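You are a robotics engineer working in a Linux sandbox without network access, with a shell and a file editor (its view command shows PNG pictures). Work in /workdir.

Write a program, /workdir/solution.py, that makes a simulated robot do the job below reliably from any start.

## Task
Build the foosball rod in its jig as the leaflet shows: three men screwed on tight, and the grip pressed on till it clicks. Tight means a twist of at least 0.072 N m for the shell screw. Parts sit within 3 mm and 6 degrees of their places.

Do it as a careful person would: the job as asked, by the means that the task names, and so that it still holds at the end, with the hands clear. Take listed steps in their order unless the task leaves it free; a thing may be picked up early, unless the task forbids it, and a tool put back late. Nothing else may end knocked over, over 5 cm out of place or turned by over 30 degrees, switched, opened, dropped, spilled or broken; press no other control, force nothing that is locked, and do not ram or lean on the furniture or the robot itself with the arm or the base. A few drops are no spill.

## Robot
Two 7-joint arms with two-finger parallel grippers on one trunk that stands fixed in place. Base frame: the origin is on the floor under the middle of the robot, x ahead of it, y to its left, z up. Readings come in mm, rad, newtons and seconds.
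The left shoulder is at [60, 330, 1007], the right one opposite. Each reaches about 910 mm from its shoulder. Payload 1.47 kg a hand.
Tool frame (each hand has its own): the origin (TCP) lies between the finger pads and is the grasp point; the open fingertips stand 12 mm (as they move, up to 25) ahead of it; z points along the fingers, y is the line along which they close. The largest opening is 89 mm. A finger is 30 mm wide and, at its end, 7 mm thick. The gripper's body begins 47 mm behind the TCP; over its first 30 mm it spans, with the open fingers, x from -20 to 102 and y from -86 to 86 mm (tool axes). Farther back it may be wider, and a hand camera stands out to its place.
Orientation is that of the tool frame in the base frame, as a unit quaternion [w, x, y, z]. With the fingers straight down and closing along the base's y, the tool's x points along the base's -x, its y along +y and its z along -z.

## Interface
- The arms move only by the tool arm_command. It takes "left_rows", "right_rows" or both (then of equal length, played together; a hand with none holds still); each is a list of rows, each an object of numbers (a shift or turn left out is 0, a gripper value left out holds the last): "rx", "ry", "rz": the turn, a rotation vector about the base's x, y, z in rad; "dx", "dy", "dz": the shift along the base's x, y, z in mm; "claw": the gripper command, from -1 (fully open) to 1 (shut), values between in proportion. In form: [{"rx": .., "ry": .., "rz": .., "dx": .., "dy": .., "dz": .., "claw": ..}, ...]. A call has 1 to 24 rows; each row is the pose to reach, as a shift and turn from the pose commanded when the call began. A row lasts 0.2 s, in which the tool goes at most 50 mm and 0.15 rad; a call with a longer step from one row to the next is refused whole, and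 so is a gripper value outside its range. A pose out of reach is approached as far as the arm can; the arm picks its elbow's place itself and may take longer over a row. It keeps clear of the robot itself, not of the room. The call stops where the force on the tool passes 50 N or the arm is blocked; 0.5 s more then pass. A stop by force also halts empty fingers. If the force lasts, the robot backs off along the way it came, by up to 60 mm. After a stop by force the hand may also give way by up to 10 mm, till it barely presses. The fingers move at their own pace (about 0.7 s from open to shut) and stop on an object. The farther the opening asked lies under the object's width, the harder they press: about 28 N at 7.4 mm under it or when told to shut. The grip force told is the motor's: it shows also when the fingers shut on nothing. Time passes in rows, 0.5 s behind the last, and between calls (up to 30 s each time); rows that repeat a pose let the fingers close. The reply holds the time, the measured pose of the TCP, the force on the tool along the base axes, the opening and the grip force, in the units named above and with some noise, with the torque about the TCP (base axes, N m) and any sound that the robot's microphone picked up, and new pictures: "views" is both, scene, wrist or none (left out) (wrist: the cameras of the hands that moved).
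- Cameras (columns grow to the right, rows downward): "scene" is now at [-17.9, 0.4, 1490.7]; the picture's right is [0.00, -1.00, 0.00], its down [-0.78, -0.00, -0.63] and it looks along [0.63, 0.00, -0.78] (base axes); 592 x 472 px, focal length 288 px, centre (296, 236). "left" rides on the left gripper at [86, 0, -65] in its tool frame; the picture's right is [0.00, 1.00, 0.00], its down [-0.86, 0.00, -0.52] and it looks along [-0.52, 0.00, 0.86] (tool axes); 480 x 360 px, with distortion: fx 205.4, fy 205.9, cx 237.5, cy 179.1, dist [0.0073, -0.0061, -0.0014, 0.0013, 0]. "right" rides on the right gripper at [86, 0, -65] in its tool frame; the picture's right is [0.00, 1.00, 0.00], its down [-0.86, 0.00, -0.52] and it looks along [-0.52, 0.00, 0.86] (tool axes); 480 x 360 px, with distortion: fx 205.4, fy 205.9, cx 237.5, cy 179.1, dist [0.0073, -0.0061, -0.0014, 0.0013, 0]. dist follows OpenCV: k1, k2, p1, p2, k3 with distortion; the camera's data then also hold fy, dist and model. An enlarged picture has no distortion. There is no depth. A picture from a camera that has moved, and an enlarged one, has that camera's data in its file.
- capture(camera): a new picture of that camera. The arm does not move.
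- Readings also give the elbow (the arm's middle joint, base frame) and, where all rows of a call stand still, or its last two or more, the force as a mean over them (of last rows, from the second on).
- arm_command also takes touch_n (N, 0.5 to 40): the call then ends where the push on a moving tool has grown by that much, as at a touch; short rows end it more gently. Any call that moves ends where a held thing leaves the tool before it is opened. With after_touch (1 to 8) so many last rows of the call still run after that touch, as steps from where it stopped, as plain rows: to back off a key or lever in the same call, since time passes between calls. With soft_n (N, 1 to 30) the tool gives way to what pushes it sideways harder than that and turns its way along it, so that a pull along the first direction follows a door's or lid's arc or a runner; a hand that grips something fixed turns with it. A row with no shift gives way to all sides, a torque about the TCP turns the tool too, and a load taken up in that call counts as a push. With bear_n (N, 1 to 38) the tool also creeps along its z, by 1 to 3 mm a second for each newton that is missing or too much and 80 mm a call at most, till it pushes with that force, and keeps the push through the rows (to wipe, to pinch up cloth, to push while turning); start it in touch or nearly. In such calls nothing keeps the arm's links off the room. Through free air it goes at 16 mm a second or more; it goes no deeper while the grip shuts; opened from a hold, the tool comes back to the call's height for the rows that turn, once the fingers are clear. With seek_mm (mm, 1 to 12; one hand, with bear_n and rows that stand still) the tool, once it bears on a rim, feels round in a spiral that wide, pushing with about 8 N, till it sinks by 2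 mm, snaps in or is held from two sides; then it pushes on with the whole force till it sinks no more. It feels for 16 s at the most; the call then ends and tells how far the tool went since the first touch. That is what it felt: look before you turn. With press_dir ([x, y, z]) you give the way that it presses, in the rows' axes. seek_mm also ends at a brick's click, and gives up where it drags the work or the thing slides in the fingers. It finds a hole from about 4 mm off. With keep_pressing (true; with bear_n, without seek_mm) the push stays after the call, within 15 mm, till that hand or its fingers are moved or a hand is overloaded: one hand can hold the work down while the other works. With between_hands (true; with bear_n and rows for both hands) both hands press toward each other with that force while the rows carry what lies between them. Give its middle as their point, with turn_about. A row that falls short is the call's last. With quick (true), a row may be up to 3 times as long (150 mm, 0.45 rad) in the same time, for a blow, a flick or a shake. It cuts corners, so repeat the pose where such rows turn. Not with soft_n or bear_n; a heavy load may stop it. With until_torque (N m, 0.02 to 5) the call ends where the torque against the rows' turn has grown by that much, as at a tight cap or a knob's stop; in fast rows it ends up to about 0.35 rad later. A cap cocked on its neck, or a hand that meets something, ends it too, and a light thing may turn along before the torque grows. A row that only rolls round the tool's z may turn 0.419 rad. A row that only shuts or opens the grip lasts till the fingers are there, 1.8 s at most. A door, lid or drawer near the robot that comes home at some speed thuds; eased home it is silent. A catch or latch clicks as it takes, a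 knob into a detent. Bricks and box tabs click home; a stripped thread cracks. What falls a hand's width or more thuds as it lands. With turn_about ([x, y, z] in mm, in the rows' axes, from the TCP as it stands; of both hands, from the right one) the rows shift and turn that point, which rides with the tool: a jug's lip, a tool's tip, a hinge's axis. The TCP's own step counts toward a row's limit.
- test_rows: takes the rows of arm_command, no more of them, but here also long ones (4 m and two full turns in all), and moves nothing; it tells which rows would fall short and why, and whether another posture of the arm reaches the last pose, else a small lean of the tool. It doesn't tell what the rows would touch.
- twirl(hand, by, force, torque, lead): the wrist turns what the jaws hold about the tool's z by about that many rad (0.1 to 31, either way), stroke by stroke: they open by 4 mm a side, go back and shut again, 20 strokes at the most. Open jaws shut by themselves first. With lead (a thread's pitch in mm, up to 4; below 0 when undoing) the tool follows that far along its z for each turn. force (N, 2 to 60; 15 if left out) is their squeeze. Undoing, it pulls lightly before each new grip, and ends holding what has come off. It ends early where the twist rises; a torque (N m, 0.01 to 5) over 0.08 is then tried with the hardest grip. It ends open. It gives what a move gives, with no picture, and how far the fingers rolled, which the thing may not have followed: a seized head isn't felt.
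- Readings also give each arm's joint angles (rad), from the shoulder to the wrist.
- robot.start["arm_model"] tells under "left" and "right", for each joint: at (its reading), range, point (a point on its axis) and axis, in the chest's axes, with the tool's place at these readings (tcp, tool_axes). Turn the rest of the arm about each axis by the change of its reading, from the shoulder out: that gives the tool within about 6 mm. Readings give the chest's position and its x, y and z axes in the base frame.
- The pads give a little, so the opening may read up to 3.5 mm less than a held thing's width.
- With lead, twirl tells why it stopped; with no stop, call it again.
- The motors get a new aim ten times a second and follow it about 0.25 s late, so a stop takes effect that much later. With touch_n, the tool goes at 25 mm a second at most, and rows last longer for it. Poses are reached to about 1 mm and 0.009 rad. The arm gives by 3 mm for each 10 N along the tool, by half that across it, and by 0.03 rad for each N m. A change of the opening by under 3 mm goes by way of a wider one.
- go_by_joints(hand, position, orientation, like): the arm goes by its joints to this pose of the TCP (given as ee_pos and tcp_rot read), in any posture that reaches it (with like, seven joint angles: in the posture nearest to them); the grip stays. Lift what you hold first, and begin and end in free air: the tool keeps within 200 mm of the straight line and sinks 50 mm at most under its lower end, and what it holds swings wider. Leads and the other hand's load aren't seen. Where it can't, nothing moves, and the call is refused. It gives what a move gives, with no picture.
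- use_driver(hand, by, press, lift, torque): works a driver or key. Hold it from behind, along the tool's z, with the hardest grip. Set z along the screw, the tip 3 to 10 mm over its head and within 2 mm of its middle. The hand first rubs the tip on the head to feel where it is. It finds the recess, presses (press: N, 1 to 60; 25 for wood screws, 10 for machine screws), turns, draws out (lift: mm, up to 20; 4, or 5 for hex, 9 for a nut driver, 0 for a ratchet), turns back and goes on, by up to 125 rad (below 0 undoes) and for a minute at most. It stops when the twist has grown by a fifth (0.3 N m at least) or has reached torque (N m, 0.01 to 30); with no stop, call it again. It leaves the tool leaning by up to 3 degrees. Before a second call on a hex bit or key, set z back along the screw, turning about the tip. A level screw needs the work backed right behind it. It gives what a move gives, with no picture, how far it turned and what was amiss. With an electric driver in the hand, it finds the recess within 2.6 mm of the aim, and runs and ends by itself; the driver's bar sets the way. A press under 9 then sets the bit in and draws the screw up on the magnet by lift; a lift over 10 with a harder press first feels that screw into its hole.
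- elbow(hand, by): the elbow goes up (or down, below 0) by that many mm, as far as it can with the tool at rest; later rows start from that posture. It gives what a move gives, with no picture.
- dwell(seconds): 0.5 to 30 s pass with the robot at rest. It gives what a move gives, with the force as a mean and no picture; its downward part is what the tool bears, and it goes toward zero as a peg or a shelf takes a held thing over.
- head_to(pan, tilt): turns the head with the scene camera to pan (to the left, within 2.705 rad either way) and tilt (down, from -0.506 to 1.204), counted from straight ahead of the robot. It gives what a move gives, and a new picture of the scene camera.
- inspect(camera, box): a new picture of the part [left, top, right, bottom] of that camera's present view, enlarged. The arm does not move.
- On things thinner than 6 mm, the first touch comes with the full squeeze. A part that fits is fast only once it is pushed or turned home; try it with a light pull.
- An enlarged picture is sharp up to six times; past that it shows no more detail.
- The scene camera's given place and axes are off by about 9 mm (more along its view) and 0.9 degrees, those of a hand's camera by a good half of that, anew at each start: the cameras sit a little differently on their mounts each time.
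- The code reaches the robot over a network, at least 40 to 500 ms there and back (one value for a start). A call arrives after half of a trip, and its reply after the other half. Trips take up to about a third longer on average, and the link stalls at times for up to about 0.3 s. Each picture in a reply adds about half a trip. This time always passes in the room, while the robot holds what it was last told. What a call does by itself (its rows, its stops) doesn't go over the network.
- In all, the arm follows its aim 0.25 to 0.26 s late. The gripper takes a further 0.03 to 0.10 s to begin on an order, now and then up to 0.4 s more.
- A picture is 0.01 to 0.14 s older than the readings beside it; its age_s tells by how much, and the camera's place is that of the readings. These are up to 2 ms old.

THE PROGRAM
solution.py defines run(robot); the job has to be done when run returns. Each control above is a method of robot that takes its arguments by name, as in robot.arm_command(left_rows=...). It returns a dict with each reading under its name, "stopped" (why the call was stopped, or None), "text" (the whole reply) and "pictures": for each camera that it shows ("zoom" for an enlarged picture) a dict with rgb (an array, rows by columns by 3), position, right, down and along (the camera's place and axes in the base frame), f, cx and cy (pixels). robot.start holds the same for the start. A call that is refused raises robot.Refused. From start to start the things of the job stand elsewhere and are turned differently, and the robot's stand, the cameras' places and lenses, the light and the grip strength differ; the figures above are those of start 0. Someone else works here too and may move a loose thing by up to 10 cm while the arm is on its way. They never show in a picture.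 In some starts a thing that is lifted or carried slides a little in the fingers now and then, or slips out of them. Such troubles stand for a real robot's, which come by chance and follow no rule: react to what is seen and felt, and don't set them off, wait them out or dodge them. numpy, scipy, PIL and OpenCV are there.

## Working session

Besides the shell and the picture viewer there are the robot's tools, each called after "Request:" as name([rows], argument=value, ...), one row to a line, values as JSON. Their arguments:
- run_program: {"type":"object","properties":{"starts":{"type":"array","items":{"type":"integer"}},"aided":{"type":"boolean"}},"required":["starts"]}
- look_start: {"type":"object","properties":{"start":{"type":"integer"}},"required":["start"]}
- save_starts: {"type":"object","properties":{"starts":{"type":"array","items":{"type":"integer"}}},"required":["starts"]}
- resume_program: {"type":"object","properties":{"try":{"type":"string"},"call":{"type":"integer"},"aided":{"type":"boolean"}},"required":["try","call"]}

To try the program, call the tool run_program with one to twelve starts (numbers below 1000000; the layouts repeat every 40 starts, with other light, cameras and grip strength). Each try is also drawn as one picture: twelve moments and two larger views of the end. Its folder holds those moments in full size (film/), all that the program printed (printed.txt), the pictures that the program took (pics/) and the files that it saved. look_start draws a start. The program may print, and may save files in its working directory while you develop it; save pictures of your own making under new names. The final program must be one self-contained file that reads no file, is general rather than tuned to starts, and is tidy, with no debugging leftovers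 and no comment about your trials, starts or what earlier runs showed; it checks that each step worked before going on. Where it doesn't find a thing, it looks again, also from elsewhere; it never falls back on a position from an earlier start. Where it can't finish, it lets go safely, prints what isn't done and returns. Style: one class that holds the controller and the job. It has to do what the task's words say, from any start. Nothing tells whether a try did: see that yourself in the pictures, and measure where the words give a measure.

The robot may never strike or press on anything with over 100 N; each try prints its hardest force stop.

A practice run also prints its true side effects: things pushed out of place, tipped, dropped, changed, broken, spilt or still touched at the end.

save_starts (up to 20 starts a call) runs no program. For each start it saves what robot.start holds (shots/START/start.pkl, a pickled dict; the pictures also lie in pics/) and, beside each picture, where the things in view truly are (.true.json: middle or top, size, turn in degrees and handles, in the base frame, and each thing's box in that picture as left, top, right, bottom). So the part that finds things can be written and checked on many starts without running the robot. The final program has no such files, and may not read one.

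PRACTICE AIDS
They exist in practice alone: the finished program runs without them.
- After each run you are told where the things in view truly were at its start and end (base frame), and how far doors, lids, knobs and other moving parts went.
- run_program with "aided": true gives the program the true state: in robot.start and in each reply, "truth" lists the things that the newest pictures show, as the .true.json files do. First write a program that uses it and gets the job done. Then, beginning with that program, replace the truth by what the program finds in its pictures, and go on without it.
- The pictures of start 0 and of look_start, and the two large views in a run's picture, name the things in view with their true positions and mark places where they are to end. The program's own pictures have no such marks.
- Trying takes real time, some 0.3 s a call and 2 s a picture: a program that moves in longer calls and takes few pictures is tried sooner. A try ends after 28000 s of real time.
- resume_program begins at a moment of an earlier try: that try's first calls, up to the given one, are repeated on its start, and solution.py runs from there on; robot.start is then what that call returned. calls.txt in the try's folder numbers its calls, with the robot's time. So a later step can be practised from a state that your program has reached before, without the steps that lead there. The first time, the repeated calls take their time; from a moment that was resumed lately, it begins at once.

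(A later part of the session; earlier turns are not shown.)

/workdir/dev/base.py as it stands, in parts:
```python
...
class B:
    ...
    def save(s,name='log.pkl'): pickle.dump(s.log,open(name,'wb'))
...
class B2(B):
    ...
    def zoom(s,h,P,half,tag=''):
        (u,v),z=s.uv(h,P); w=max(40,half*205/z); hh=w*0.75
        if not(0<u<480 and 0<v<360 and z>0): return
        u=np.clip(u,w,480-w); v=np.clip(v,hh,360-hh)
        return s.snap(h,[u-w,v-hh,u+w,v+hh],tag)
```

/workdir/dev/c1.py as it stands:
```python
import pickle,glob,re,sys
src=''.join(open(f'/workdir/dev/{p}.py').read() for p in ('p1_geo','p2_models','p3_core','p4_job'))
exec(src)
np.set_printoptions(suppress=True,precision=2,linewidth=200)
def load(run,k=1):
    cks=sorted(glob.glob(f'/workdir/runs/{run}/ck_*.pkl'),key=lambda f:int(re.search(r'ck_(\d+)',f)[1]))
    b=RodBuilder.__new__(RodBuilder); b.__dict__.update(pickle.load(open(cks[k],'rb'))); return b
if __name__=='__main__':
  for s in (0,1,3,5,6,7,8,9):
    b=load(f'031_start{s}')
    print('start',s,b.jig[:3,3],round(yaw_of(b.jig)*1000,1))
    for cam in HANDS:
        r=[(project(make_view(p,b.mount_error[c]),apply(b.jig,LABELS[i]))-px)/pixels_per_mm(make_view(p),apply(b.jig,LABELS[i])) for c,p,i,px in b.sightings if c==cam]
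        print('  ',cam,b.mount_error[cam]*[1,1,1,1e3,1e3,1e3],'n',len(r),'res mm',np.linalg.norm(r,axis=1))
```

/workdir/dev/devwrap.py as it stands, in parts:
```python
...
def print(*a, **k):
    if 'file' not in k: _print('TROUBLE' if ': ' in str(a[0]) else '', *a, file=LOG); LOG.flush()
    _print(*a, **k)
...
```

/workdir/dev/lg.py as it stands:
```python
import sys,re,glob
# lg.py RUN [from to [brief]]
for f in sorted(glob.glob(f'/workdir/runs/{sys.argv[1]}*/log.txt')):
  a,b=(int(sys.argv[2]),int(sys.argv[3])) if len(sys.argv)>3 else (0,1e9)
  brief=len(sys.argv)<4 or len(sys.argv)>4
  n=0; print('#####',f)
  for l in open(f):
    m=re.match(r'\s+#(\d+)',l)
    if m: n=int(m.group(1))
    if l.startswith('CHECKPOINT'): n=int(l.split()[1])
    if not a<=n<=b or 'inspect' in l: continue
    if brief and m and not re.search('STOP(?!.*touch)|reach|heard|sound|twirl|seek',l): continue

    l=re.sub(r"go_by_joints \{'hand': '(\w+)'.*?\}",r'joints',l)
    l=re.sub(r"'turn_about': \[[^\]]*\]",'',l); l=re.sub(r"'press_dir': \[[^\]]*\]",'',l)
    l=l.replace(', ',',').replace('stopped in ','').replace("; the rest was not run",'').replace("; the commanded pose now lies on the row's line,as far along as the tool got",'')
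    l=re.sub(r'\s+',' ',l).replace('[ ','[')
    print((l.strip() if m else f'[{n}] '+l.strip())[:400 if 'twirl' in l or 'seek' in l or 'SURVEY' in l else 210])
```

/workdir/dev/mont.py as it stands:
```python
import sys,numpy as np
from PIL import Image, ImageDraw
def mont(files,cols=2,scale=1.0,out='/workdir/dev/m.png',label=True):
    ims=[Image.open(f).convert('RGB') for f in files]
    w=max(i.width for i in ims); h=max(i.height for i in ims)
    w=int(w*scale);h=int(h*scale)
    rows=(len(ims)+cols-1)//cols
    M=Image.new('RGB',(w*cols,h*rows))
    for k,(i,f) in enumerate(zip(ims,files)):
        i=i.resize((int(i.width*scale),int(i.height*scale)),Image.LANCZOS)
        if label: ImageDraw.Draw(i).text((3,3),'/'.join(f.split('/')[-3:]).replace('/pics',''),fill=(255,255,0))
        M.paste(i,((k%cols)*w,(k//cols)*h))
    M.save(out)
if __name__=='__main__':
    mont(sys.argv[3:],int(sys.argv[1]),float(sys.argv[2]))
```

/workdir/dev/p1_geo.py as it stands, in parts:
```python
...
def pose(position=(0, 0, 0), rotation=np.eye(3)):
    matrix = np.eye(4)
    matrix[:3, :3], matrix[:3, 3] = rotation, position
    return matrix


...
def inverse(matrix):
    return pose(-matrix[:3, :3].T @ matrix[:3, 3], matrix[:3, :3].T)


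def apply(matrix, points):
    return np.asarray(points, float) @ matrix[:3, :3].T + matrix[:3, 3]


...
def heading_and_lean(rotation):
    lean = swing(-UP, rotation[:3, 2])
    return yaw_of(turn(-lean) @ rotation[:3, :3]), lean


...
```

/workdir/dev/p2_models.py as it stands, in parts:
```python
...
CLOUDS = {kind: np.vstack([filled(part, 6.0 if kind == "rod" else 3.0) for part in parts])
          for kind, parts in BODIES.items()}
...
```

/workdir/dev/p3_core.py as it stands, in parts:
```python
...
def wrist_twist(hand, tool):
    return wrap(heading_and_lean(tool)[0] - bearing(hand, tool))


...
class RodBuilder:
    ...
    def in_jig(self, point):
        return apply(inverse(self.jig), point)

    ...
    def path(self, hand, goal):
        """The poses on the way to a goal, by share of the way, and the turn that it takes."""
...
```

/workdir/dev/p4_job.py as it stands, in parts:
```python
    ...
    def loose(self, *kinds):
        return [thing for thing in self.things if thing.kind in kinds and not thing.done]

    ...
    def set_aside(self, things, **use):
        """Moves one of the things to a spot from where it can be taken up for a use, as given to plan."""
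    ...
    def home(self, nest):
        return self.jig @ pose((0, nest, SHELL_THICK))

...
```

```bash
cd /workdir; python3 dev/mont.py 2 1 runs/035_start11/pics/321_zoom.png runs/035_start11/pics/404_zoom.png runs/035_start11/film/09_416s.png runs/035_start11/film/10_570s.png; python3 dev/lg.py 035_start11 330 348 | cut -c1-170
```

```text
##### /workdir/runs/035_start11/log.txt
#330 t509 lx3 [691.4,209.8,838.3] F[0.4,-0.1,-0.6] T[0.0,0.0,-0.02] w0.0 g22.5
[330] HEIGHT 0.82
[330] CHECKPOINT 330 == inserting the middle screw (real 372 s)
[330] PICK screw left 0.1 at [-201. -77. -1.] to [-19. 0. 17.]
#331 t513 lx2 [692.1,209.3,869.5] F[-0.6,-0.1,-0.3] T[0.0,0.05,0.0] w0.0 g22.8
#332 t515 joints lx0 [492.3,-56.3,868.9] F[-0.3,-0.4,0.8] T[0.0,-0.03,0.0] w0.0 g22.8
#333 t517 lx3 [493.0,-57.5,832.7] F[-0.3,0.2,0.2] T[-0.01,-0.01,0.01] w22.8 g0.0
[334] FIT screw 0.84 moved [-0.03 0.59 -0.59] [0 0 0] in jig [-200.1 -76.4 -18. ]
#335 t519 lx2 [491.3,-58.0,801.3] F[0.5,0.1,-0.3] T[0.0,-0.01,0.02] w22.8 g0.0
#336 t520 lx2 [492.1,-56.8,800.4] F[-0.7,0.3,-0.8] T[-0.03,0.0,0.0] w22.8 g0.0
#337 t521 {'touch_n': 4} lx4 [491.9,-57.2,783.6] F[-0.7,0.2,0.0] T[-0.03,0.03,0.0] w22.8 g0.1
#338 t523 lx2 [492.1,-57.1,783.1] F[-0.8,0.0,0.2] T[-0.04,0.04,-0.01] w22.8 g0.0
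#339 t524 lx2 [493.0,-56.0,781.9] F[0.0,0.3,0.1] T[0.0,0.0,0.01] w22.8 g0.0
#340 t525 lx2 [493.1,-57.3,781.8] F[0.1,0.2,-0.8] T[-0.03,-0.01,0.01] w22.8 g0.0
#341 t526 lx2 [492.1,-55.9,782.8] F[0.0,-0.6,-1.1] T[-0.01,0.01,0.01] w22.8 g0.1
#342 t527 lx1 [492.1,-56.0,782.8] F[-0.1,0.5,0.0] T[0.01,0.01,0.0] w8.5 g28.1
#343 t529 lx3 [492.1,-56.1,808.2] F[-0.3,-0.4,0.2] T[0.02,0.03,-0.07] w8.5 g28.2
#344 t530 lx1 [493.2,-56.5,837.6] F[-0.5,-0.1,-1.2] T[0.02,0.02,-0.03] w8.5 g28.0
#345 t532 lx6 [670.9,19.9,836.9] F[-0.1,-0.5,-0.2] T[-0.02,0.0,-0.02] w8.5 g28.4 q[0.47,0.91,-0.0,1.07,0.0,1.17,0.21]
#346 t533 lx2 [673.2,18.7,834.1] F[-0.6,-0.1,-0.4] T[0.01,0.05,-0.03] w8.5 g28.4
[347] FIT shank 0.74 moved [-0.14 -0.34 0.17] [0 -2 -1] in jig [-18.7 -0.9 33.1]
[348] FIT front 0.31 moved [0.04 0.49 -0. ] [0 0 2] in jig [0. 0.5 13.1]
[348] TROUBLE inserting the middle screw: the man is not to be seen in his nest
```

View /workdir/dev/m.png

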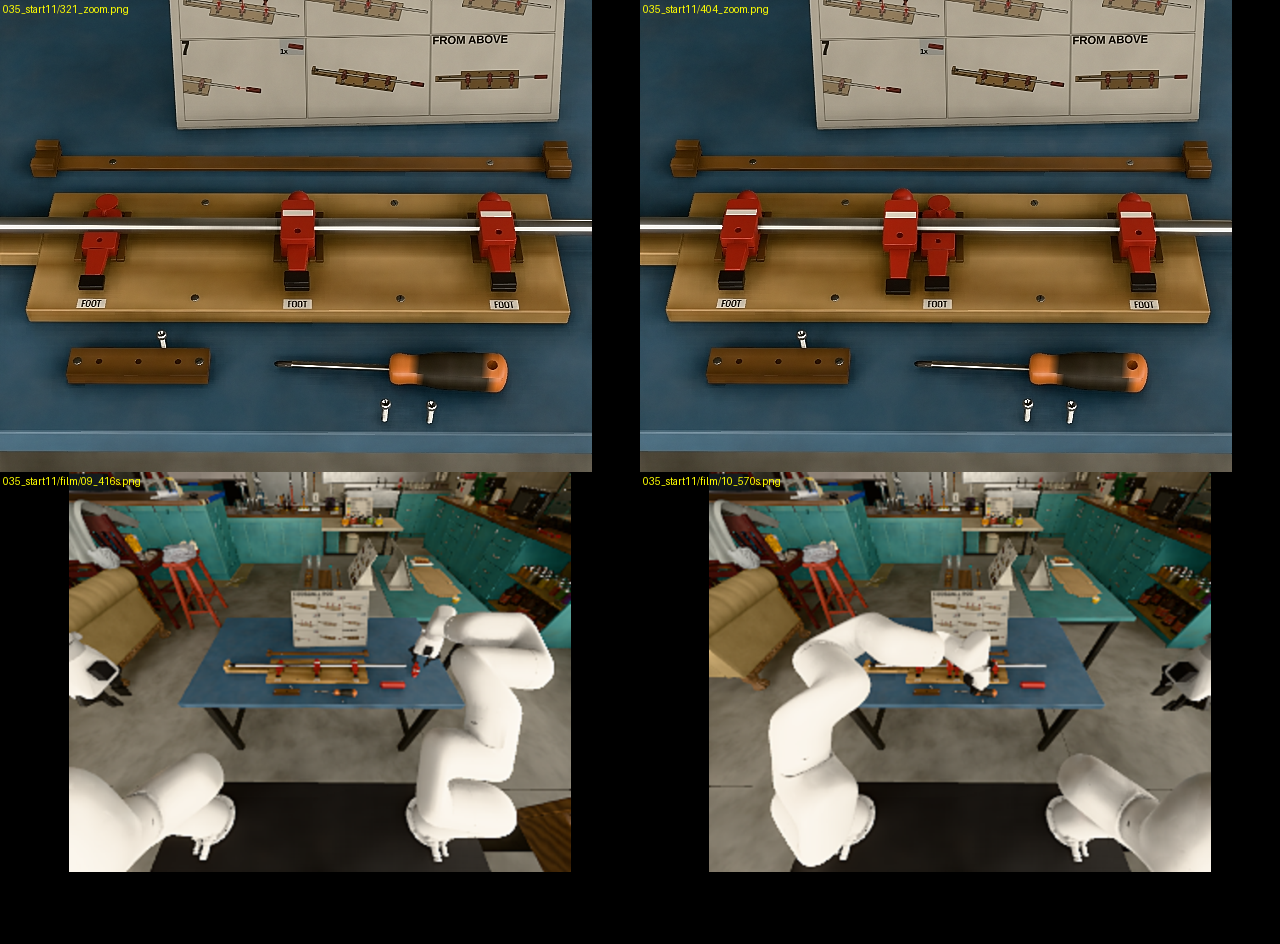

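```bash
cd /workdir/dev; cat > o5.py <<'E'
from c1 import *
b=load('035_start11',7)
view,kind,guess,place,jig=pickle.load(open('/workdir/runs/035_start11/fit_0284.pkl','rb'))
t=b.loose('front')[0]; t.pose=guess
b.failed_grasps=[]
got=[]
b.pick=got.append; b.put_down=lambda *a:None
b.set_aside([t],goals=[(0,b.home(190))]); p=got[0]
tool=place@p.grasp; print(p.hand,tool[:3,3],heading_and_lean(tool),b.in_jig(p.goal[:3,3]))
t.in_hand=inverse(tool)@place; b.held['right']=t
start=pose((755.3,-507.6,823.7),tool[:3,:3]); end=p.goal@inverse(t.in_hand); end=pose((521.2,284.8,823.6),end[:3,:3])
b.tool=lambda h:start
b.readings['right_joint angles'][6]=-wrist_twist('right',start)
at,ang=b.path('right',end); man=cKDTree(apply(b.home(0),CLOUDS['front']))
for s in np.linspace(0,1,23):
    pts=apply(at(s)@t.in_hand,CLOUDS['front']); print(round(s,2),at(s)[:3,3].round(),round(pts[:,2].min(),1),round(man.query(pts)[0].min(),1))
E
python3 o5.py
```

```text
right [ 754.04 -508.2   769.78] (np.float64(-0.403879622500874), array([-0.18, -0.41,  0.  ])) [-170.  270.  -18.]
0.0 [ 755. -508.  824.] 793.3 488.7
0.05 [ 745. -472.  824.] 790.9 455.0
0.09 [ 734. -436.  824.] 788.5 420.5
0.14 [ 723. -400.  824.] 786.3 385.7
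0.18 [ 713. -364.  824.] 784.3 351.2
0.23 [ 702. -328.  824.] 782.6 315.6
0.27 [ 691. -291.  824.] 781.0 276.9
0.32 [ 681. -255.  824.] 779.8 236.7
0.36 [ 670. -219.  824.] 778.8 192.5
0.41 [ 660. -183.  824.] 778.2 148.8
0.45 [ 649. -147.  824.] 777.8 106.2
0.5 [ 638. -111.  824.] 777.8 64.6
0.55 [628. -75. 824.] 778.1 23.4
0.59 [617. -39. 824.] 778.5 0.4
0.64 [606.  -3. 824.] 779.1 8.5
0.68 [596.  33. 824.] 780.0 14.7
0.73 [585.  69. 824.] 781.2 36.5
0.77 [574. 105. 824.] 782.7 64.9
0.82 [564. 141. 824.] 784.4 94.5
0.86 [553. 177. 824.] 786.4 127.6
0.91 [542. 213. 824.] 788.5 162.3
0.95 [532. 249. 824.] 790.8 197.9
1.0 [521. 285. 824.] 793.3 234.4
```

```bash
cd /workdir; python3 dev/lg.py 035_start20 | sed -n '/== inserting the right/,$p' | cut -c1-250 | head -30; grep -B22 "screw slipped" runs/035_start20/log.txt | grep -v inspect | cut -c1-170; echo; grep -B12 -A14 "screwdriver slipped" runs/035_start20/log.txt | grep -v inspect| cut -c1-190
```

```text
[515] CHECKPOINT 515 == inserting the right screw (real 828 s)
[515] PICK screw left 0.9 at [167. 251. -1.] to [-19. -190. 17.]
[519] FIT screw 0.85 moved [-0.02 0.14 1.19] [0 0 0] in jig [166. 251. -18.]
[526] TROUBLE inserting the right screw: the screw slipped out of the left hand
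#527 t1034 lx3 [758.1,222.1,825.8] F[0.4,0.5,2.8] T[0.04,0.14,-0.02] w0.0 g19.7 STOP:row 2 (left hand): the held thing left the tool; the commanded pose is now the measured one
[533] SURVEY [('driver',-156,-108,0.72),('grip',59,-372,1.0),('screw',126,247,0.46)] 7529
[533] TROUBLE inserting the right screw: the screw cannot be gripped where it lies
[536] SURVEY [('driver',-156,-108,0.71),('grip',59,-372,1.0),('screw',125,248,0.45)] 7529
[536] TROUBLE inserting the right screw: the screw cannot be gripped where it lies
[536] TROUBLE Not done: inserting the right screw; running down the right screw; tightening the right screw; putting the screwdriver back; the grip
   #508 t1005   lx4 [564.3, 166.6, 985.7] F[0.4, -0.3, -1.2] T[-0.01, 0.0, 0.0] w33.5 g27.2  
   #509 t1006   lx6 [559.9, 164.0, 996.6] F[-0.4, -0.6, 0.1] T[-0.01, 0.01, 0.0] w33.5 g27.5 q[0.37, 0.13, -0.06, 2.7, -0.01, -0.99, 0.04]  
   #510 t1010 go_by_joints {'hand': 'left', 'position': [446.66032938967385, 202.77863854259414, 1016.9554036640932], 'orientation': [0.0, 0.9871115904983996, -0.16003345
   #511 t1013   lx12 [439.0, -162.1, 820.0] F[0.4, -0.4, -0.4] T[-0.01, 0.03, 0.03] w33.1 g27.2 q[0.78, 0.82, 0.27, 1.27, -0.33, 1.25, -0.49]  
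   #512 t1015   lx4 [438.5, -162.8, 781.4] F[0.1, 0.2, -0.1] T[-0.06, -0.02, -0.02] w33.1 g26.5  
   #513 t1017  {'touch_n': 2.5} lx7 [438.3, -162.1, 769.3] F[0.7, -0.3, -1.3] T[-0.05, -0.02, -0.02] w33.1 g27.1 q[0.78, 0.89, 0.26, 1.3, -0.35, 1.16, -0.48] STOP:stopped
   #514 t1018   lx1 [438.3, -162.1, 769.4] F[-0.1, -0.7, 1.0] T[0.0, -0.03, 0.0] w41.2 g0.0  
   #515 t1019   lx5 [438.2, -161.5, 813.8] F[-0.4, 0.3, 0.1] T[0.01, 0.01, -0.02] w41.2 g0.0  
CHECKPOINT 515 == inserting the right screw (real 828 s)
PICK screw left 0.9 at [167. 251.  -1.] to [ -19. -190.   17.]
   #516 t1021   lx3 [435.9, -163.2, 883.9] F[0.6, 0.6, -0.6] T[-0.02, 0.01, -0.01] w41.2 g0.1  
   #517 t1022 go_by_joints {'hand': 'left', 'position': [756.190316954695, 220.96229470163615, 886.1146093743172], 'orientation': [0.019505590404254602, 0.980312004294732
   #518 t1024   lx4 [755.9, 221.1, 831.0] F[0.1, 0.3, -0.5] T[0.01, -0.05, 0.01] w23.2 g0.0  
FIT screw 0.85 moved [-0.02  0.14  1.19] [0 0 0] in jig [166. 251. -18.]
   #520 t1025   lx2 [754.1, 221.2, 800.7] F[0.1, -0.3, 0.3] T[-0.01, 0.01, 0.01] w23.2 g0.1  
   #521 t1026   lx2 [754.9, 220.8, 799.6] F[0.4, -0.2, -0.5] T[-0.01, 0.0, 0.02] w23.2 g0.0  
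   #522 t1028  {'touch_n': 4} lx4 [756.1, 221.6, 783.6] F[-0.4, 0.6, -1.2] T[0.01, -0.03, 0.0] w23.2 g0.1  
   #523 t1029   lx2 [754.8, 220.7, 782.9] F[-0.3, -0.3, 0.0] T[-0.01, 0.02, -0.01] w23.2 g0.0  
   #524 t1030   lx2 [754.9, 220.6, 781.9] F[0.3, -0.4, -0.1] T[0.0, -0.01, 0.01] w23.2 g0.0  
   #525 t1031   lx1 [754.9, 220.6, 782.0] F[-0.6, -0.4, 0.2] T[-0.02, -0.06, 0.01] w8.9 g27.2  
   #526 t1032   lx3 [753.7, 221.2, 806.9] F[-0.3, 0.2, 0.3] T[-0.02, 0.01, -0.01] w2.0 g3.0  
TROUBLE inserting the right screw: the screw slipped out of the left hand

   #441 t910   lx2 [574.2, 156.9, 884.3] F[0.2, 0.0, -0.4] T[-0.04, -0.01, 0.0] w0.2 g21.6  
   #442 t912 go_by_joints {'hand': 'left', 'position': [436.0198534626897, -159.4336862220403, 885.2766980670156], 'orientation': [0.07301129653282475, -0.6786151734569914, 0.727677631423804
   #443 t915   lx4 [434.7, -157.9, 818.9] F[-0.8, -0.6, 0.5] T[0.0, 0.01, 0.03] w46.8 g0.1  
FIT driver 0.82 moved [-2.32 -0.56 -0.53] [ 0 -1  5] in jig [-152.2  -71.8   -5.6]
   #445 t916   lx2 [439.2, -163.3, 787.0] F[0.6, 0.3, 0.5] T[-0.01, 0.0, -0.01] w46.8 g0.0  
   #446 t917   lx2 [436.1, -161.6, 785.8] F[-0.7, 0.8, 0.2] T[-0.02, 0.02, -0.03] w46.8 g0.0  
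   #447 t919  {'touch_n': 4} lx4 [435.7, -162.3, 770.0] F[0.3, -0.6, 0.6] T[-0.02, 0.0, -0.01] w46.8 g0.0  
   #448 t920   lx2 [436.9, -162.2, 768.7] F[0.1, -0.1, -0.2] T[-0.01, 0.01, -0.01] w46.8 g0.1  
   #449 t921   lx1 [436.9, -162.3, 768.9] F[0.5, 0.0, 0.5] T[-0.02, -0.02, 0.0] w33.6 g27.3  
   #450 t922   lx3 [436.9, -163.0, 794.3] F[-0.5, -0.5, 0.0] T[-0.07, 0.02, 0.03] w33.6 g27.2  
   #451 t924   lx1 [438.2, -162.9, 819.4] F[0.8, 0.1, -0.2] T[0.02, 0.0, -0.02] w0.0 g20.4  
TROUBLE tightening the left screw: the screwdriver slipped out of the left hand
   #452 t925   lx2 [438.0, -162.9, 820.0] F[0.1, 1.0, -0.3] T[-0.04, 0.0, -0.01] w0.0 g20.4 STOP:stopped in row 1 (left hand): the held thing left the tool; the commanded pose is now the mea
   #453 t926   lx2 [437.9, -163.8, 863.7] F[-0.4, 0.0, 0.1] T[-0.01, 0.0, 0.05] w0.0 g19.7  
   #454 t929 go_by_joints {'hand': 'left', 'position': [300.0, 560.0, 1060.0], 'orientation': [0.0, 0.7071067811865477, 0.7071067811865475, 0.0], 'like': [-0.7641247773733871, 0.192639098132
SURVEY [('driver', -144, -112, 0.95), ('grip', 59, -372, 1.0), ('screw', 167, 251, 0.65)] 7529
PICK driver left 0.8 at [-144. -112.   -2.] to [-146.  -74.   -5.]
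   #458 t935 go_by_joints {'hand': 'left', 'position': [450.00340297394996, -163.9760364280514, 865.8442879571525], 'orientation': [-0.0688379435266774, 0.7206406775954801, -0.68608330595879
   #459 t938   lx3 [448.3, -164.4, 819.7] F[-0.2, -0.2, -0.9] T[0.03, -0.01, 0.02] w47.0 g0.0  
FIT driver 0.80 moved [-2.21 -0.53 -0.59] [ 0 -1  2] in jig [-145.1  -76.1   -5.3]
   #461 t939   lx2 [451.7, -166.6, 786.3] F[0.9, -0.4, 0.1] T[0.01, -0.05, -0.01] w47.0 g0.1  
   #462 t940   lx2 [451.6, -166.7, 786.6] F[0.7, 0.7, -0.2] T[0.02, 0.03, -0.02] w47.0 g0.1  
```

```bash
cd /workdir; grep -h -B7 -A12 "slipped" runs/035_start13/log.txt | grep -v inspect| sed -E 's/\{.hand.*\}//; s/ q\[.*\]//' | cut -c1-190
```

```text
FIT driver 0.79 moved [-1.87 -0.85 -0.6 ] [ 0 -1 10] in jig [-165.4 -118.5   -5.5]
   #331 t644   lx2 [376.9, -209.3, 787.5] F[1.2, 0.1, 1.5] T[-0.02, 0.01, 0.0] w47.0 g0.1  
   #332 t646   lx2 [377.0, -209.2, 787.7] F[0.2, 0.0, 0.1] T[0.03, -0.04, 0.0] w47.0 g0.0  
   #333 t647  {'touch_n': 4} lx4 [377.8, -209.2, 770.6] F[0.2, 0.2, 0.5] T[0.0, -0.02, 0.01] w47.0 g0.0  
   #334 t648   lx2 [377.0, -208.9, 769.5] F[0.3, -0.3, 0.2] T[0.01, 0.0, 0.03] w47.0 g0.0  
   #335 t650   lx1 [377.0, -209.0, 769.5] F[0.3, -0.1, 0.4] T[0.0, 0.02, 0.02] w33.8 g27.0  
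   #336 t651   lx3 [377.9, -209.0, 794.8] F[0.2, -0.7, 2.0] T[-0.01, 0.07, -0.02] w19.8 g8.2  
TROUBLE tightening the middle screw: the screwdriver slipped out of the left hand
   #337 t652   lx1 [377.5, -211.1, 798.1] F[0.1, 0.3, 1.7] T[-0.03, -0.03, -0.01] w27.7 g0.0  
   #338 t654   lx5 [376.6, -209.0, 839.1] F[-1.2, 0.4, -0.1] T[-0.03, 0.02, 0.0] w27.7 g0.0  
   #339 t655   lx1 [376.5, -209.3, 866.3] F[0.0, 0.7, -0.6] T[0.02, 0.01, 0.01] w27.7 g0.1  
   #340 t658 go_by_joints  lx0 [299.5, 560.4, 1060.0] F[0.6, 0.9, 0.1] T[0.02, -0.01, 0.01] w27.7 g0.0  
SURVEY [('driver', -166, -157, 0.89), ('grip', -65, -419, 1.0), ('screw', -178, 146, 0.81), ('screw', 160, 162, 0.64)] 7529
PICK driver left 0.7 at [-166. -157.   -2.] to [-169. -119.   -5.]
   #344 t665 go_by_joints  lx0 [380.2, -208.4, 866.4] F[0.2, -0.8, 0.5] T[0.02, -0.01, 0.01] w27.7 g0.0  
   #345 t667   lx3 [378.3, -211.3, 819.9] F[0.0, 1.1, 0.5] T[-0.01, 0.03, 0.01] w46.8 g0.0  
--
   #634 t1409   rx2 [478.5, -432.8, 786.9] F[-0.9, -0.3, 0.5] T[0.02, 0.03, 0.0] w45.2 g0.2  
   #635 t1411  {'touch_n': 4} rx4 [477.4, -432.4, 772.2] F[-0.4, 0.2, -0.5] T[-0.03, -0.02, 0.03] w45.2 g0.1  
   #636 t1412   rx2 [478.3, -432.5, 770.2] F[-0.1, -0.2, 0.3] T[0.0, 0.02, -0.01] w45.2 g0.2  
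   #637 t1413   rx2 [478.5, -432.6, 769.1] F[-0.4, -0.6, 0.1] T[-0.02, 0.05, -0.02] w45.2 g0.1  
   #638 t1415   rx1 [478.5, -432.6, 769.1] F[0.3, 0.5, 0.6] T[0.0, -0.05, -0.01] w31.3 g26.6  
   #639 t1416   rx3 [477.7, -432.4, 794.7] F[-0.2, 0.5, 0.0] T[-0.01, 0.02, 0.0] w29.8 g2.3  
   #640 t1417   rx1 [478.3, -432.6, 812.3] F[-0.2, -0.1, 0.7] T[0.02, -0.01, 0.01] w0.1 g19.5 STOP:stopped in row 1 (right hand): the held thing left the tool; the commanded pose is now the 
TROUBLE the grip: the grip slipped out of the right hand
   #641 t1418   rx2 [477.7, -432.4, 864.4] F[-0.2, -0.1, -0.2] T[0.02, 0.04, -0.03] w0.1 g19.8  
   #642 t1422 go_by_joints  rx0 [299.8, -559.8, 1060.3] F[-0.3, -0.5, 0.4] T[-0.02, -0.01, 0.0] w0.1 g19.8  
SURVEY [('driver', -162, -156, 0.9), ('grip', -63, -422, 1.0)] 7529
   #646 t1428 go_by_joints  rx0 [482.7, -384.1, 865.7] F[-0.3, -0.1, 0.2] T[-0.01, -0.01, -0.02] w0.1 g20.3  
   #647 t1429   rx2 [481.3, -384.8, 853.9] F[0.5, 0.3, -0.4] T[0.01, 0.02, 0.02] w45.8 g0.2  
FIT grip 0.92 moved [ 1.4  -0.23  0.59] [1 1 4] in jig [ -62.5 -420.2   -1.9]
BORE 0.02 [ 0.01  1.   -0.  ] 0.52
   #649 t1431   rx1 [481.5, -384.6, 865.5] F[0.2, -1.3, 0.5] T[0.0, -0.02, -0.01] w45.8 g0.0  
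--
   #660 t1447   rx2 [480.6, -433.9, 770.4] F[0.7, -0.4, -0.5] T[0.0, -0.03, 0.03] w45.8 g0.1  
   #661 t1448   rx2 [480.5, -435.2, 769.4] F[0.1, -0.1, 1.1] T[0.01, 0.02, 0.01] w45.8 g0.0  
   #662 t1450   rx1 [480.5, -435.1, 769.5] F[-0.2, 0.3, 0.5] T[-0.03, -0.01, 0.01] w31.3 g27.0  
   #663 t1451   rx3 [480.1, -435.1, 793.9] F[-0.2, 0.5, -1.4] T[0.03, 0.03, 0.02] w31.3 g26.9  
   #664 t1452   rx1 [480.2, -434.2, 819.0] F[-0.2, 0.4, -2.1] T[0.03, -0.02, 0.01] w31.3 g26.7  
   #665 t1457   rx22 [536.2, -544.5, 819.4] F[-0.9, -0.4, -0.4] T[0.0, 0.01, 0.01] w0.1 g19.5  
   #666 t1458   rx4 [536.0, -544.3, 819.0] F[-0.2, -0.4, 0.3] T[-0.02, -0.02, -0.02] w0.1 g19.8 STOP:stopped in row 1 (right hand): the held thing left the tool; the commanded pose is now th
TROUBLE the grip: the grip slipped out of the right hand
   #667 t1459   rx2 [536.0, -544.0, 864.9] F[0.2, 0.0, -1.0] T[-0.03, -0.01, -0.01] w0.1 g19.0  
   #668 t1461 go_by_joints  rx0 [299.8, -560.2, 1060.6] F[1.2, -0.2, 0.7] T[-0.04, 0.03, 0.02] w0.1 g19.4  
SURVEY [('driver', -162, -156, 0.88), ('grip', -17, -494, 0.99)] 7529
   #672 t1468 go_by_joints  rx0 [499.6, -462.4, 865.8] F[0.1, -1.1, 0.0] T[-0.01, 0.01, 0.0] w0.1 g19.8  
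   #673 t1469   rx2 [498.3, -464.0, 853.4] F[-0.1, 0.4, -0.8] T[0.0, 0.0, 0.0] w44.8 g0.1  
FIT grip 0.92 moved [ 1.01 -0.65  0.47] [-1  1 -3] in jig [ -17.1 -493.2   -2. ]
BORE 1.13 [-0.45  0.9  -0.  ] 0.5
   #675 t1470   rx1 [498.3, -463.7, 864.6] F[-0.1, -0.5, -1.1] T[0.01, 0.0, -0.04] w44.8 g0.0  
```

```bash
cd /workdir; ls runs/035_start20/pics | tail -8 | tr '\n' ' '; python3 - <<'E'
from PIL import Image
import glob
fs=sorted(glob.glob('/workdir/runs/035_start20/pics/*zoom.png'))
ims=[Image.open(f) for f in fs[-3:-1]]+[Image.open('/workdir/runs/035_start20/fit_0519.jpg')]
W=sum(i.width for i in ims); o=Image.new('RGB',(W,472)); x=0
for i in ims: o.paste(i,(x,0)); x+=i.width
o.save('/workdir/dev/m.png')
E
```

```text
586_zoom.json 586_zoom.png 587_zoom.json 587_zoom.png 588_zoom.json 588_zoom.png 589_zoom.json 589_zoom.png 
```

View /workdir/dev/m.png

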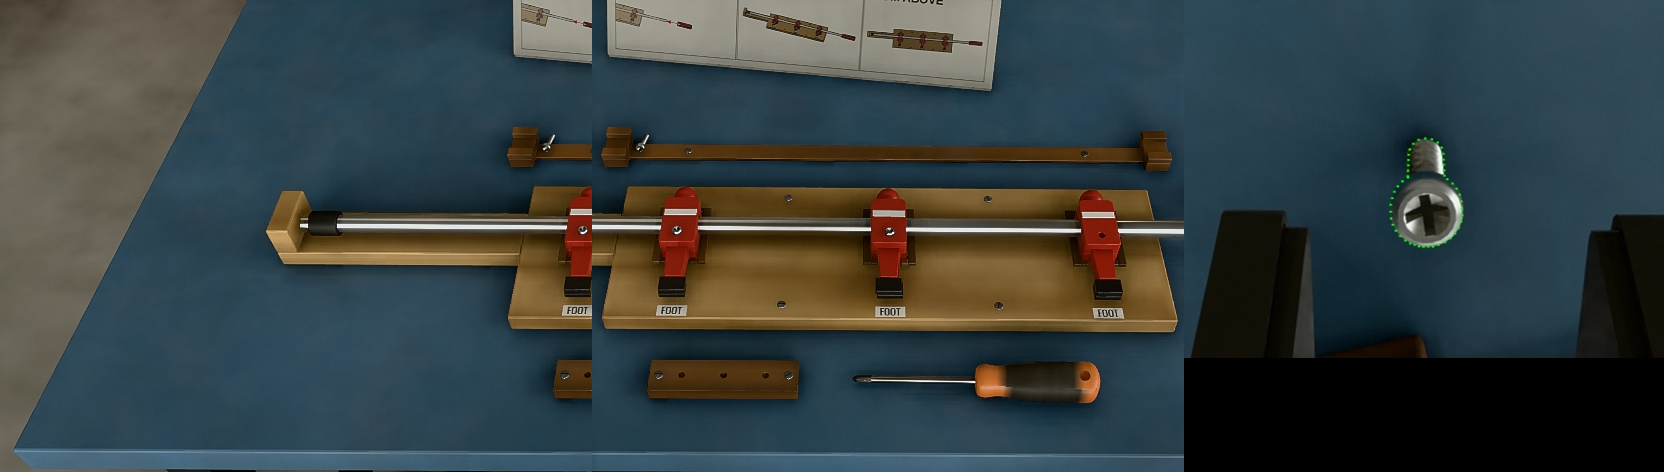

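```bash
cd /workdir; cat > dev/tw.py <<'E'
import sys,glob,re
for f in sorted(glob.glob(f'/workdir/runs/{sys.argv[1]}*/log.txt')):
    print(f.split('/')[-2],end='')
    on=False
    for l in open(f):
        if l.startswith('CHECKPOINT'):
            on='tighten' in l
            if 'running' in l: print('\n  ',l.split()[1],l.split()[6],end=' '); run=True
            elif not on: run=False
        if 'twirl' in l: print('S' if 'STOP' in l else 't',end='')
        if l.startswith('HEIGHT') and run: print(f'({float(l.split()[1]):.1f})',end='')
        if not on: continue
        if l.startswith('PICK'): print(' P'+l.split()[2][0],end='')
        if l.startswith('SET'): print(' [',end='')
        if l.startswith('TWIST'): print(round(float(l.split()[1])*100),end=' ')
        if l.startswith('SWEPT'): print(']',end='')
        if l.startswith('TROUBLE'): print(' !!',end='')
        if 'out of reach' in l: print('R',end='')
    print()
E
python3 dev/tw.py 035
```

```text
035_start10
   448 middle (0.5)ttS(3.1) Pr [4 7 7 15 ]
   568 left (0.4)ttS(3.1) Pr Pl [-1 4 4 5 9 13 18 ]4 
   702 right (0.4)ttt(3.1)S(3.2) Pr [-1 0 12 14 ]
035_start11
035_start12
   275 middle (0.1)ttS(3.2) Pr [4 5 -3 5 12 13 14 ]2 
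   391 left (0.5)ttS(2.8) Pl [2 -1 2 4 15 ]
   499 right (0.3)ttS(3.0) Pr [-4 -4 1 1 4 5 9 12 ] [1 4 15 ]
035_start13
   295 middle (0.3)ttS(3.2) Pl !! Pl [7 13 ]
   422 left (0.3)ttt(3.1)S(3.0) Pl [2 -1 0 0 11 14 ]
   538 right (0.4)ttS(3.1) Pr [3 -2 2 5 9 11 13 ]
035_start14
   315 middle (0.2)ttt(3.1)S(3.0) Pl [-5 -2 14 ]
   426 left (0.3)tS(4.3) Pl !! Pl [1 1 -1 -4 0 0 2 ] [-4 3 2 -2 0 -4 -1 ] [-4 -2 1 1 1 0 -3 ] [-3 -4 1 0 3 1 -1 ] !! Pl [-1 2 -2 4 1 -3 1 ]1  [-1 -4 -2 -3 1 0 0 ]-2  [1 -1 4 9 8 16 ]-2 0 
   710 right (0.3)ttS(3.1) Pr [-1 -1 3 0 3 5 9 ] [-1 13 ]
035_start15
035_start16
   311 middle (0.3)S(7.6)tt(4.0)t(2.9) Pr [2 3 0 5 13 17 ]
   426 left (0.4)ttS(3.0) Pr Pl [-2 0 1 1 2 5 9 15 ]
   561 right (0.5)tS(3.6) Pr [-2 -3 5 -2 -2 1 0 -2 ] [1 -1 1 0 5 -1 1 -3 ] [-1 -2 2 -2 2 5 -1 3 ] [-3 2 2 2 4 3 4 6 ] !! Pr [-4 1 5 15 ]
035_start17
   319 middle (0.9)ttt(3.3)S(3.4) Pl [1 -2 0 2 -4 -1 5 -1 ] [-3 2 -3 0 0 3 3 -1 ] [0 0 3 1 3 4 5 11 ]-2 -3  [-3 4 13 20 ]
   507 left (0.9)ttt(4.6)t(3.5) Pl [-1 -1 -1 -2 -1 3 -1 0 ] [-2 -1 5 4 1 -2 2 4 ] [-4 2 2 4 4 5 9 15 ]-1 
   681 right (0.8)ttS(3.2) Pr [4 -5 4 15 ]
035_start18
   337 middle (0.7)ttt(3.1)S(3.1) Pr Pl [13 ]
   461 left (0.7)tS(3.7) Pl [-2 1 2 -2 4 1 2 ] [-3 -3 -2 0 2 -2 -2 ] [2 1 2 -2 2 -3 -3 ] [1 2 1 0 3 4 5 ]0  !! Pl [5 6 11 18 ]
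   681 right (0.7)ttS(3.0) Pr [3 -4 3 15 ]
035_start19
   328 middle (0.6)ttt(4.4)t(3.1) Pl [-3 -2 5 4 8 10 ] [12 15 ]
   470 left (1.0)ttS(2.9) Pl [5 8 16 ]
   573 right (0.5)ttt(3.4)S(3.2) Pr [-2 0 0 -4 0 12 15 ]
035_start20
   283 middle (1.2)tS(5.4)t(3.8)t(3.0) Pl [-2 5 7 8 14 ]-4 -1 
   409 left (0.7)ttS(3.2) Pl !! Pl [-1 5 7 7 18 ]
035_start21
   309 middle (0.2)ttS(3.2) Pr [10 15 ]
   416 left (0.3)ttt(2.9)S(3.2) Pr Pl [-3 4 -5 2 14 ]
   549 right (0.1)ttt(3.4)S(3.4) Pr [12 14 ]
```

```bash
cd /workdir; grep -B60 -A40 "does not slide" runs/035_start10/log.txt | grep -E "FIT|touch_n|TROUBLE|SLID|PICK" | sed -E 's/ q\[.*\]//; s/STOP:stopped in//; s/; the comm.*//' | cut -c1-150 | tail -28; grep -B8 "has shifted" runs/035_start14/log.txt | cut -c1-200; grep -h "^FIT" runs/035*/log.txt | awk '{k=$2; n[k]++; if($3<0.7) low[k]=low[k]" "$3} END{for(k in n) print k,n[k],low[k]}'; grep -h "^BORE" runs/035*/log.txt | awk '{printf "%s ",$2}'
```

```text
   #279 t415  {'touch_n': 3} rx8 [615.6, -269.9, 803.4] F[1.8, 0.4, -1.4] T[0.0, -0.05, -0.02] w32.3 g28.1  row 3 (right hand): touch
   #289 t427  {'touch_n': 3} rx8 [615.5, -270.7, 802.3] F[3.2, 1.9, -1.0] T[0.01, -0.09, 0.06] w32.3 g27.8  row 4 (right hand): touch
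   #299 t440  {'touch_n': 3} rx8 [615.8, -271.9, 803.0] F[2.1, 0.2, -0.6] T[0.04, -0.09, 0.03] w32.3 g27.9  row 4 (right hand): touch
   #306 t448  {'touch_n': 3} rx8 [615.9, -272.6, 806.3] F[0.1, -0.2, 2.5] T[0.03, -0.07, -0.02] w32.3 g27.2  row 3 (right hand): touch
   #310 t453  {'touch_n': 3} rx8 [617.7, -272.2, 805.8] F[-0.7, 0.0, 3.0] T[-0.01, -0.06, -0.02] w32.3 g28.1  row 3 (right hand): touch
   #318 t463  {'touch_n': 3} rx8 [617.9, -270.7, 804.4] F[-1.4, 0.6, 0.0] T[0.02, 0.05, 0.01] w32.3 g28.0  row 4 (right hand): touch
   #321 t467  {'touch_n': 3} rx8 [619.6, -270.0, 805.6] F[0.5, 0.1, 1.3] T[-0.03, -0.1, 0.02] w32.3 g28.3  row 3 (right hand): touch
   #326 t473  {'touch_n': 3} rx8 [619.6, -268.2, 805.7] F[-0.5, -1.3, 1.8] T[0.02, -0.01, 0.01] w32.3 g27.5  row 3 (right hand): touch
   #330 t478  {'touch_n': 3} rx8 [618.0, -267.3, 805.9] F[0.5, 0.2, 2.3] T[-0.04, -0.08, 0.03] w32.3 g27.8  row 3 (right hand): touch
TROUBLE the right front shell: the front shell does not slide into its place
   #335 t486  {'touch_n': 2.5} rx7 [557.9, -514.4, 770.3] F[0.0, 0.1, 0.2] T[-0.01, -0.04, 0.02] w32.3 g28.0  row 5 (right hand): touch
PICK front right 0.0 at [ -72. -438.  -13.] to [   0. -190.   12.]
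FIT front 1.00 moved [-0.48 -0.67  0.28] [ 0  1 -2] in jig [ -60.8 -442.7  -17.7]
   #348 t504  {'touch_n': 4} rx4 [560.0, -515.2, 768.4] F[0.6, 0.1, 0.3] T[0.0, 0.03, 0.01] w45.9 g0.0  
FIT front 0.96 moved [-0.18  0.51  0.1 ] [ 0 23  4] in jig [   2.4 -123.9   41.6]
   #363 t525  {'touch_n': 3} rx8 [617.4, -269.2, 798.0] F[-0.4, 0.2, 0.2] T[-0.02, 0.06, 0.01] w31.9 g27.9  row 8 (right hand): touch
SLID short 1.69 [  -0.11 -189.23   14.09]
FIT front 0.95 moved [0.19 0.66 0.89] [-12  -4  -1] in jig [   0.2 -189.3   13.3]
   #461 t1130   lx13 [534.5, 231.1, 1017.7] F[-0.2, 0.0, -1.0] T[-0.02, -0.05, -0.02] w33.7 g23.7 q[0.61, 0.02, -0.4, 1.87, 0.0, 1.25, 0.01]  
   #462 t1133 go_by_joints {'hand': 'left', 'position': [654.2032467058306, 208.834837230948, 1017.5719470003851], 'orientation': [0.034408814714308095, 0.784098935283215, -0.10838534824813609, 0.6101
   #463 t1136   lx10 [618.4, 138.8, 965.9] F[0.5, 0.3, -0.6] T[0.0, 0.03, -0.04] w33.3 g24.0 q[0.39, 0.39, 0.08, 2.44, 0.3, -1.03, -0.2]  
   #464 t0 inspect {'camera': 'left', 'box': [133.0, 166.0, 321.0, 307.0]}   
FIT driver 0.34 moved [ 0.04  0.12 -0.6 ] [ 0  4 15] in jig [-54.3 119.5 145.1]
   #465 t1139   lx4 [618.7, 138.4, 989.6] F[-0.3, 0.5, -0.3] T[0.01, 0.03, 0.02] w33.3 g24.0  
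   #466 t1141   lx9 [653.0, 209.8, 998.8] F[-0.9, -0.7, -0.3] T[0.0, 0.02, 0.0] w33.3 g23.7 q[0.2, 0.3, 0.01, 2.42, 0.02, -0.9, -0.1]  
   #467 t1145 go_by_joints {'hand': 'left', 'position': [536.4472832046131, 231.93317180078117, 1017.5719470003851], 'orientation': [0.0, 0.9953139444023374, -0.09669618440383637, 0.0], 'like': [0.202
TROUBLE tightening the left screw: the screwdriver has shifted in the fingers
driver 91  0.34
shank 32 
front 293  0.31 0.30 0.31 0.00 0.69 0.69 0.69 0.62 0.65
blade 51 
bumper 24  0.68 0.69 0.63
back 119  0.00
screw 33 
grip 49 
0.05 0.74 0.24 0.02 0.03 0.89 0.02 0.89 1.13 0.02 0.34 0.02 0.72 0.01 0.03 0.27 0.7 0.02 0.59 0.02 0.24 0.02 
```

```bash
cd /workdir; python3 dev/lg.py 035_start10 185 280 | grep -E "FIT|PICK|touch_n|TROUBLE|CHECK" | sed -E 's/ q\[.*\]//; s/STOP:stopped in//; s/; the comm.*//' | cut -c1-150 | head -24; f=$(python3 dev/lg.py 035_start10 185 280 | grep "FIT front" | tail -1 | sed -E 's/\[([0-9]+)\].*/\1/'); python3 dev/mont.py 3 1 runs/035_start10/fit_0$f.jpg runs/035_start14/fit_0464.jpg $(ls runs/035_start14/fit_0*.jpg | grep -A3 0464 | tail -1);  python3 dev/lg.py 035_start14 452 462 | cut -c1-200
```

```text
#185 t292 {'touch_n': 5} lx8 [641.6,260.7,790.0] F[-0.9,1.7,-1.2] T[0.08,-0.06,0.1] w15.8 g27.9 w15.4 g27.7 q[0.15
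[188] FIT bumper 0.88 moved [-1.62 0.19 -0.37] [0 0 1] in jig [-0.2 -0.2 12. ]
[188] CHECKPOINT 188 == the right front shell (real 222 s)
[188] PICK front right 0.0 at [-73. -439. -13.] to [0. -190. 12.]
[194] FIT front 1.00 moved [-0.75 -0.72 0.3 ] [0 1 -4] in jig [-62.1 -443.8 -17.7]
#198 t310 {'touch_n': 4} rx4 [557.1,-515.0,767.8] F[-0.1,-0.6,0.9] T[-0.01,0.02,0.0] w45.8 g0.0
[204] FIT front 0.98 moved [-0.09 0.41 0.28] [0 16 7] in jig [0.8 -123.4 42.2]
#210 t328 {'touch_n': 3} rx8 [617.0,-270.1,802.4] F[0.4,-0.2,0.6] T[0.01,-0.11,0.01] w32.3 g27.6 STOP:row 5 (right hand): touch
#213 t333 {'touch_n': 3} rx8 [617.2,-268.9,802.1] F[0.2,0.7,1.3] T[0.01,-0.07,-0.02] w32.3 g28.0 STOP:row 5 (right hand): touch
#217 t338 {'touch_n': 3} rx8 [618.1,-268.9,802.6] F[-0.3,-0.6,2.0] T[-0.02,-0.07,-0.04] w32.3 g27.9 STOP:row 5 (right hand): touch
#221 t343 {'touch_n': 3} rx8 [617.3,-268.7,802.3] F[-0.7,-0.1,1.8] T[-0.01,-0.1,-0.01] w32.3 g27.5 STOP:row 5 (right hand): touch
#226 t350 {'touch_n': 3} rx8 [615.8,-270.3,802.4] F[0.7,0.1,1.6] T[-0.04,-0.15,0.03] w32.3 g28.0 STOP:row 5 (right hand): touch
#232 t357 {'touch_n': 3} rx8 [618.1,-270.6,802.4] F[-1.0,-0.5,1.5] T[0.02,-0.06,-0.03] w32.3 g27.5 STOP:row 5 (right hand): touch
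#236 t362 {'touch_n': 3} rx8 [617.8,-270.8,802.6] F[-1.3,0.4,1.4] T[0.0,-0.09,-0.01] w32.3 g27.9 STOP:row 5 (right hand): touch
#240 t367 {'touch_n': 3} rx8 [618.0,-269.0,805.4] F[0.0,-0.5,0.4] T[-0.03,-0.01,-0.03] w32.3 g27.9 STOP:row 3 (right hand): touch
#250 t380 {'touch_n': 3} rx8 [617.8,-268.1,803.0] F[-0.8,-1.1,-0.4] T[-0.03,0.01,-0.05] w32.3 g27.5 STOP:row 4 (right hand): touch
#260 t392 {'touch_n': 3} rx8 [616.5,-268.1,802.5] F[-0.4,-0.8,0.6] T[0.01,-0.05,-0.04] w32.3 g28.1 STOP:row 4 (right hand): touch
#269 t403 {'touch_n': 3} rx8 [615.8,-268.3,802.3] F[-0.7,-0.5,-0.6] T[-0.02,-0.02,0.0] w32.3 g28.3 STOP:row 5 (right hand): touch
#279 t415 {'touch_n': 3} rx8 [615.6,-269.9,803.4] F[1.8,0.4,-1.4] T[0.0,-0.05,-0.02] w32.3 g28.1 STOP:row 3 (right hand): touch
##### /workdir/runs/035_start14/log.txt
[452] FIT driver 0.89 moved [-2.17 -1.37 -0.51] [0 -2 -35] in jig [-135.9 -92.3 -5.7]
#453 t1116 lx2 [549.0,-133.0,793.2] F[0.2,0.3,-0.3] T[-0.01,0.01,0.0] w46.3 g0.1
#454 t1117 lx2 [548.9,-134.0,793.4] F[-0.3,-0.3,-0.6] T[-0.01,-0.04,0.01] w46.3 g0.2
#455 t1119 {'touch_n': 4} lx4 [548.0,-134.9,776.1] F[-1.4,0.8,0.1] T[-0.01,-0.02,0.0] w46.3 g0.0
#456 t1120 lx2 [547.8,-134.0,775.0] F[0.2,0.1,-0.3] T[0.0,0.01,-0.02] w46.3 g0.1
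#457 t1122 lx2 [549.1,-134.1,775.1] F[-0.3,0.4,1.1] T[0.02,0.02,-0.01] w46.3 g0.0
#458 t1123 lx1 [548.9,-134.1,775.0] F[-1.0,-0.7,0.9] T[0.03,0.02,0.01] w34.2 g24.3
#459 t1124 lx3 [548.9,-133.5,799.2] F[0.5,-0.4,-1.3] T[-0.03,0.01,-0.02] w33.4 g23.2
#460 t1126 lx1 [548.3,-134.2,823.4] F[0.6,-0.2,-0.7] T[-0.04,0.05,0.01] w33.1 g23.7
#461 t1130 lx13 [534.5,231.1,1017.7] F[-0.2,0.0,-1.0] T[-0.02,-0.05,-0.02] w33.7 g23.7 q[0.61,0.02,-0.4,1.87,0.0,1.25,0.01]
#462 t1133 joints lx0 [654.2,208.9,1017.6] F[-0.2,0.6,0.0] T[0.01,0.03,0.0] w33.3 g23.8
```

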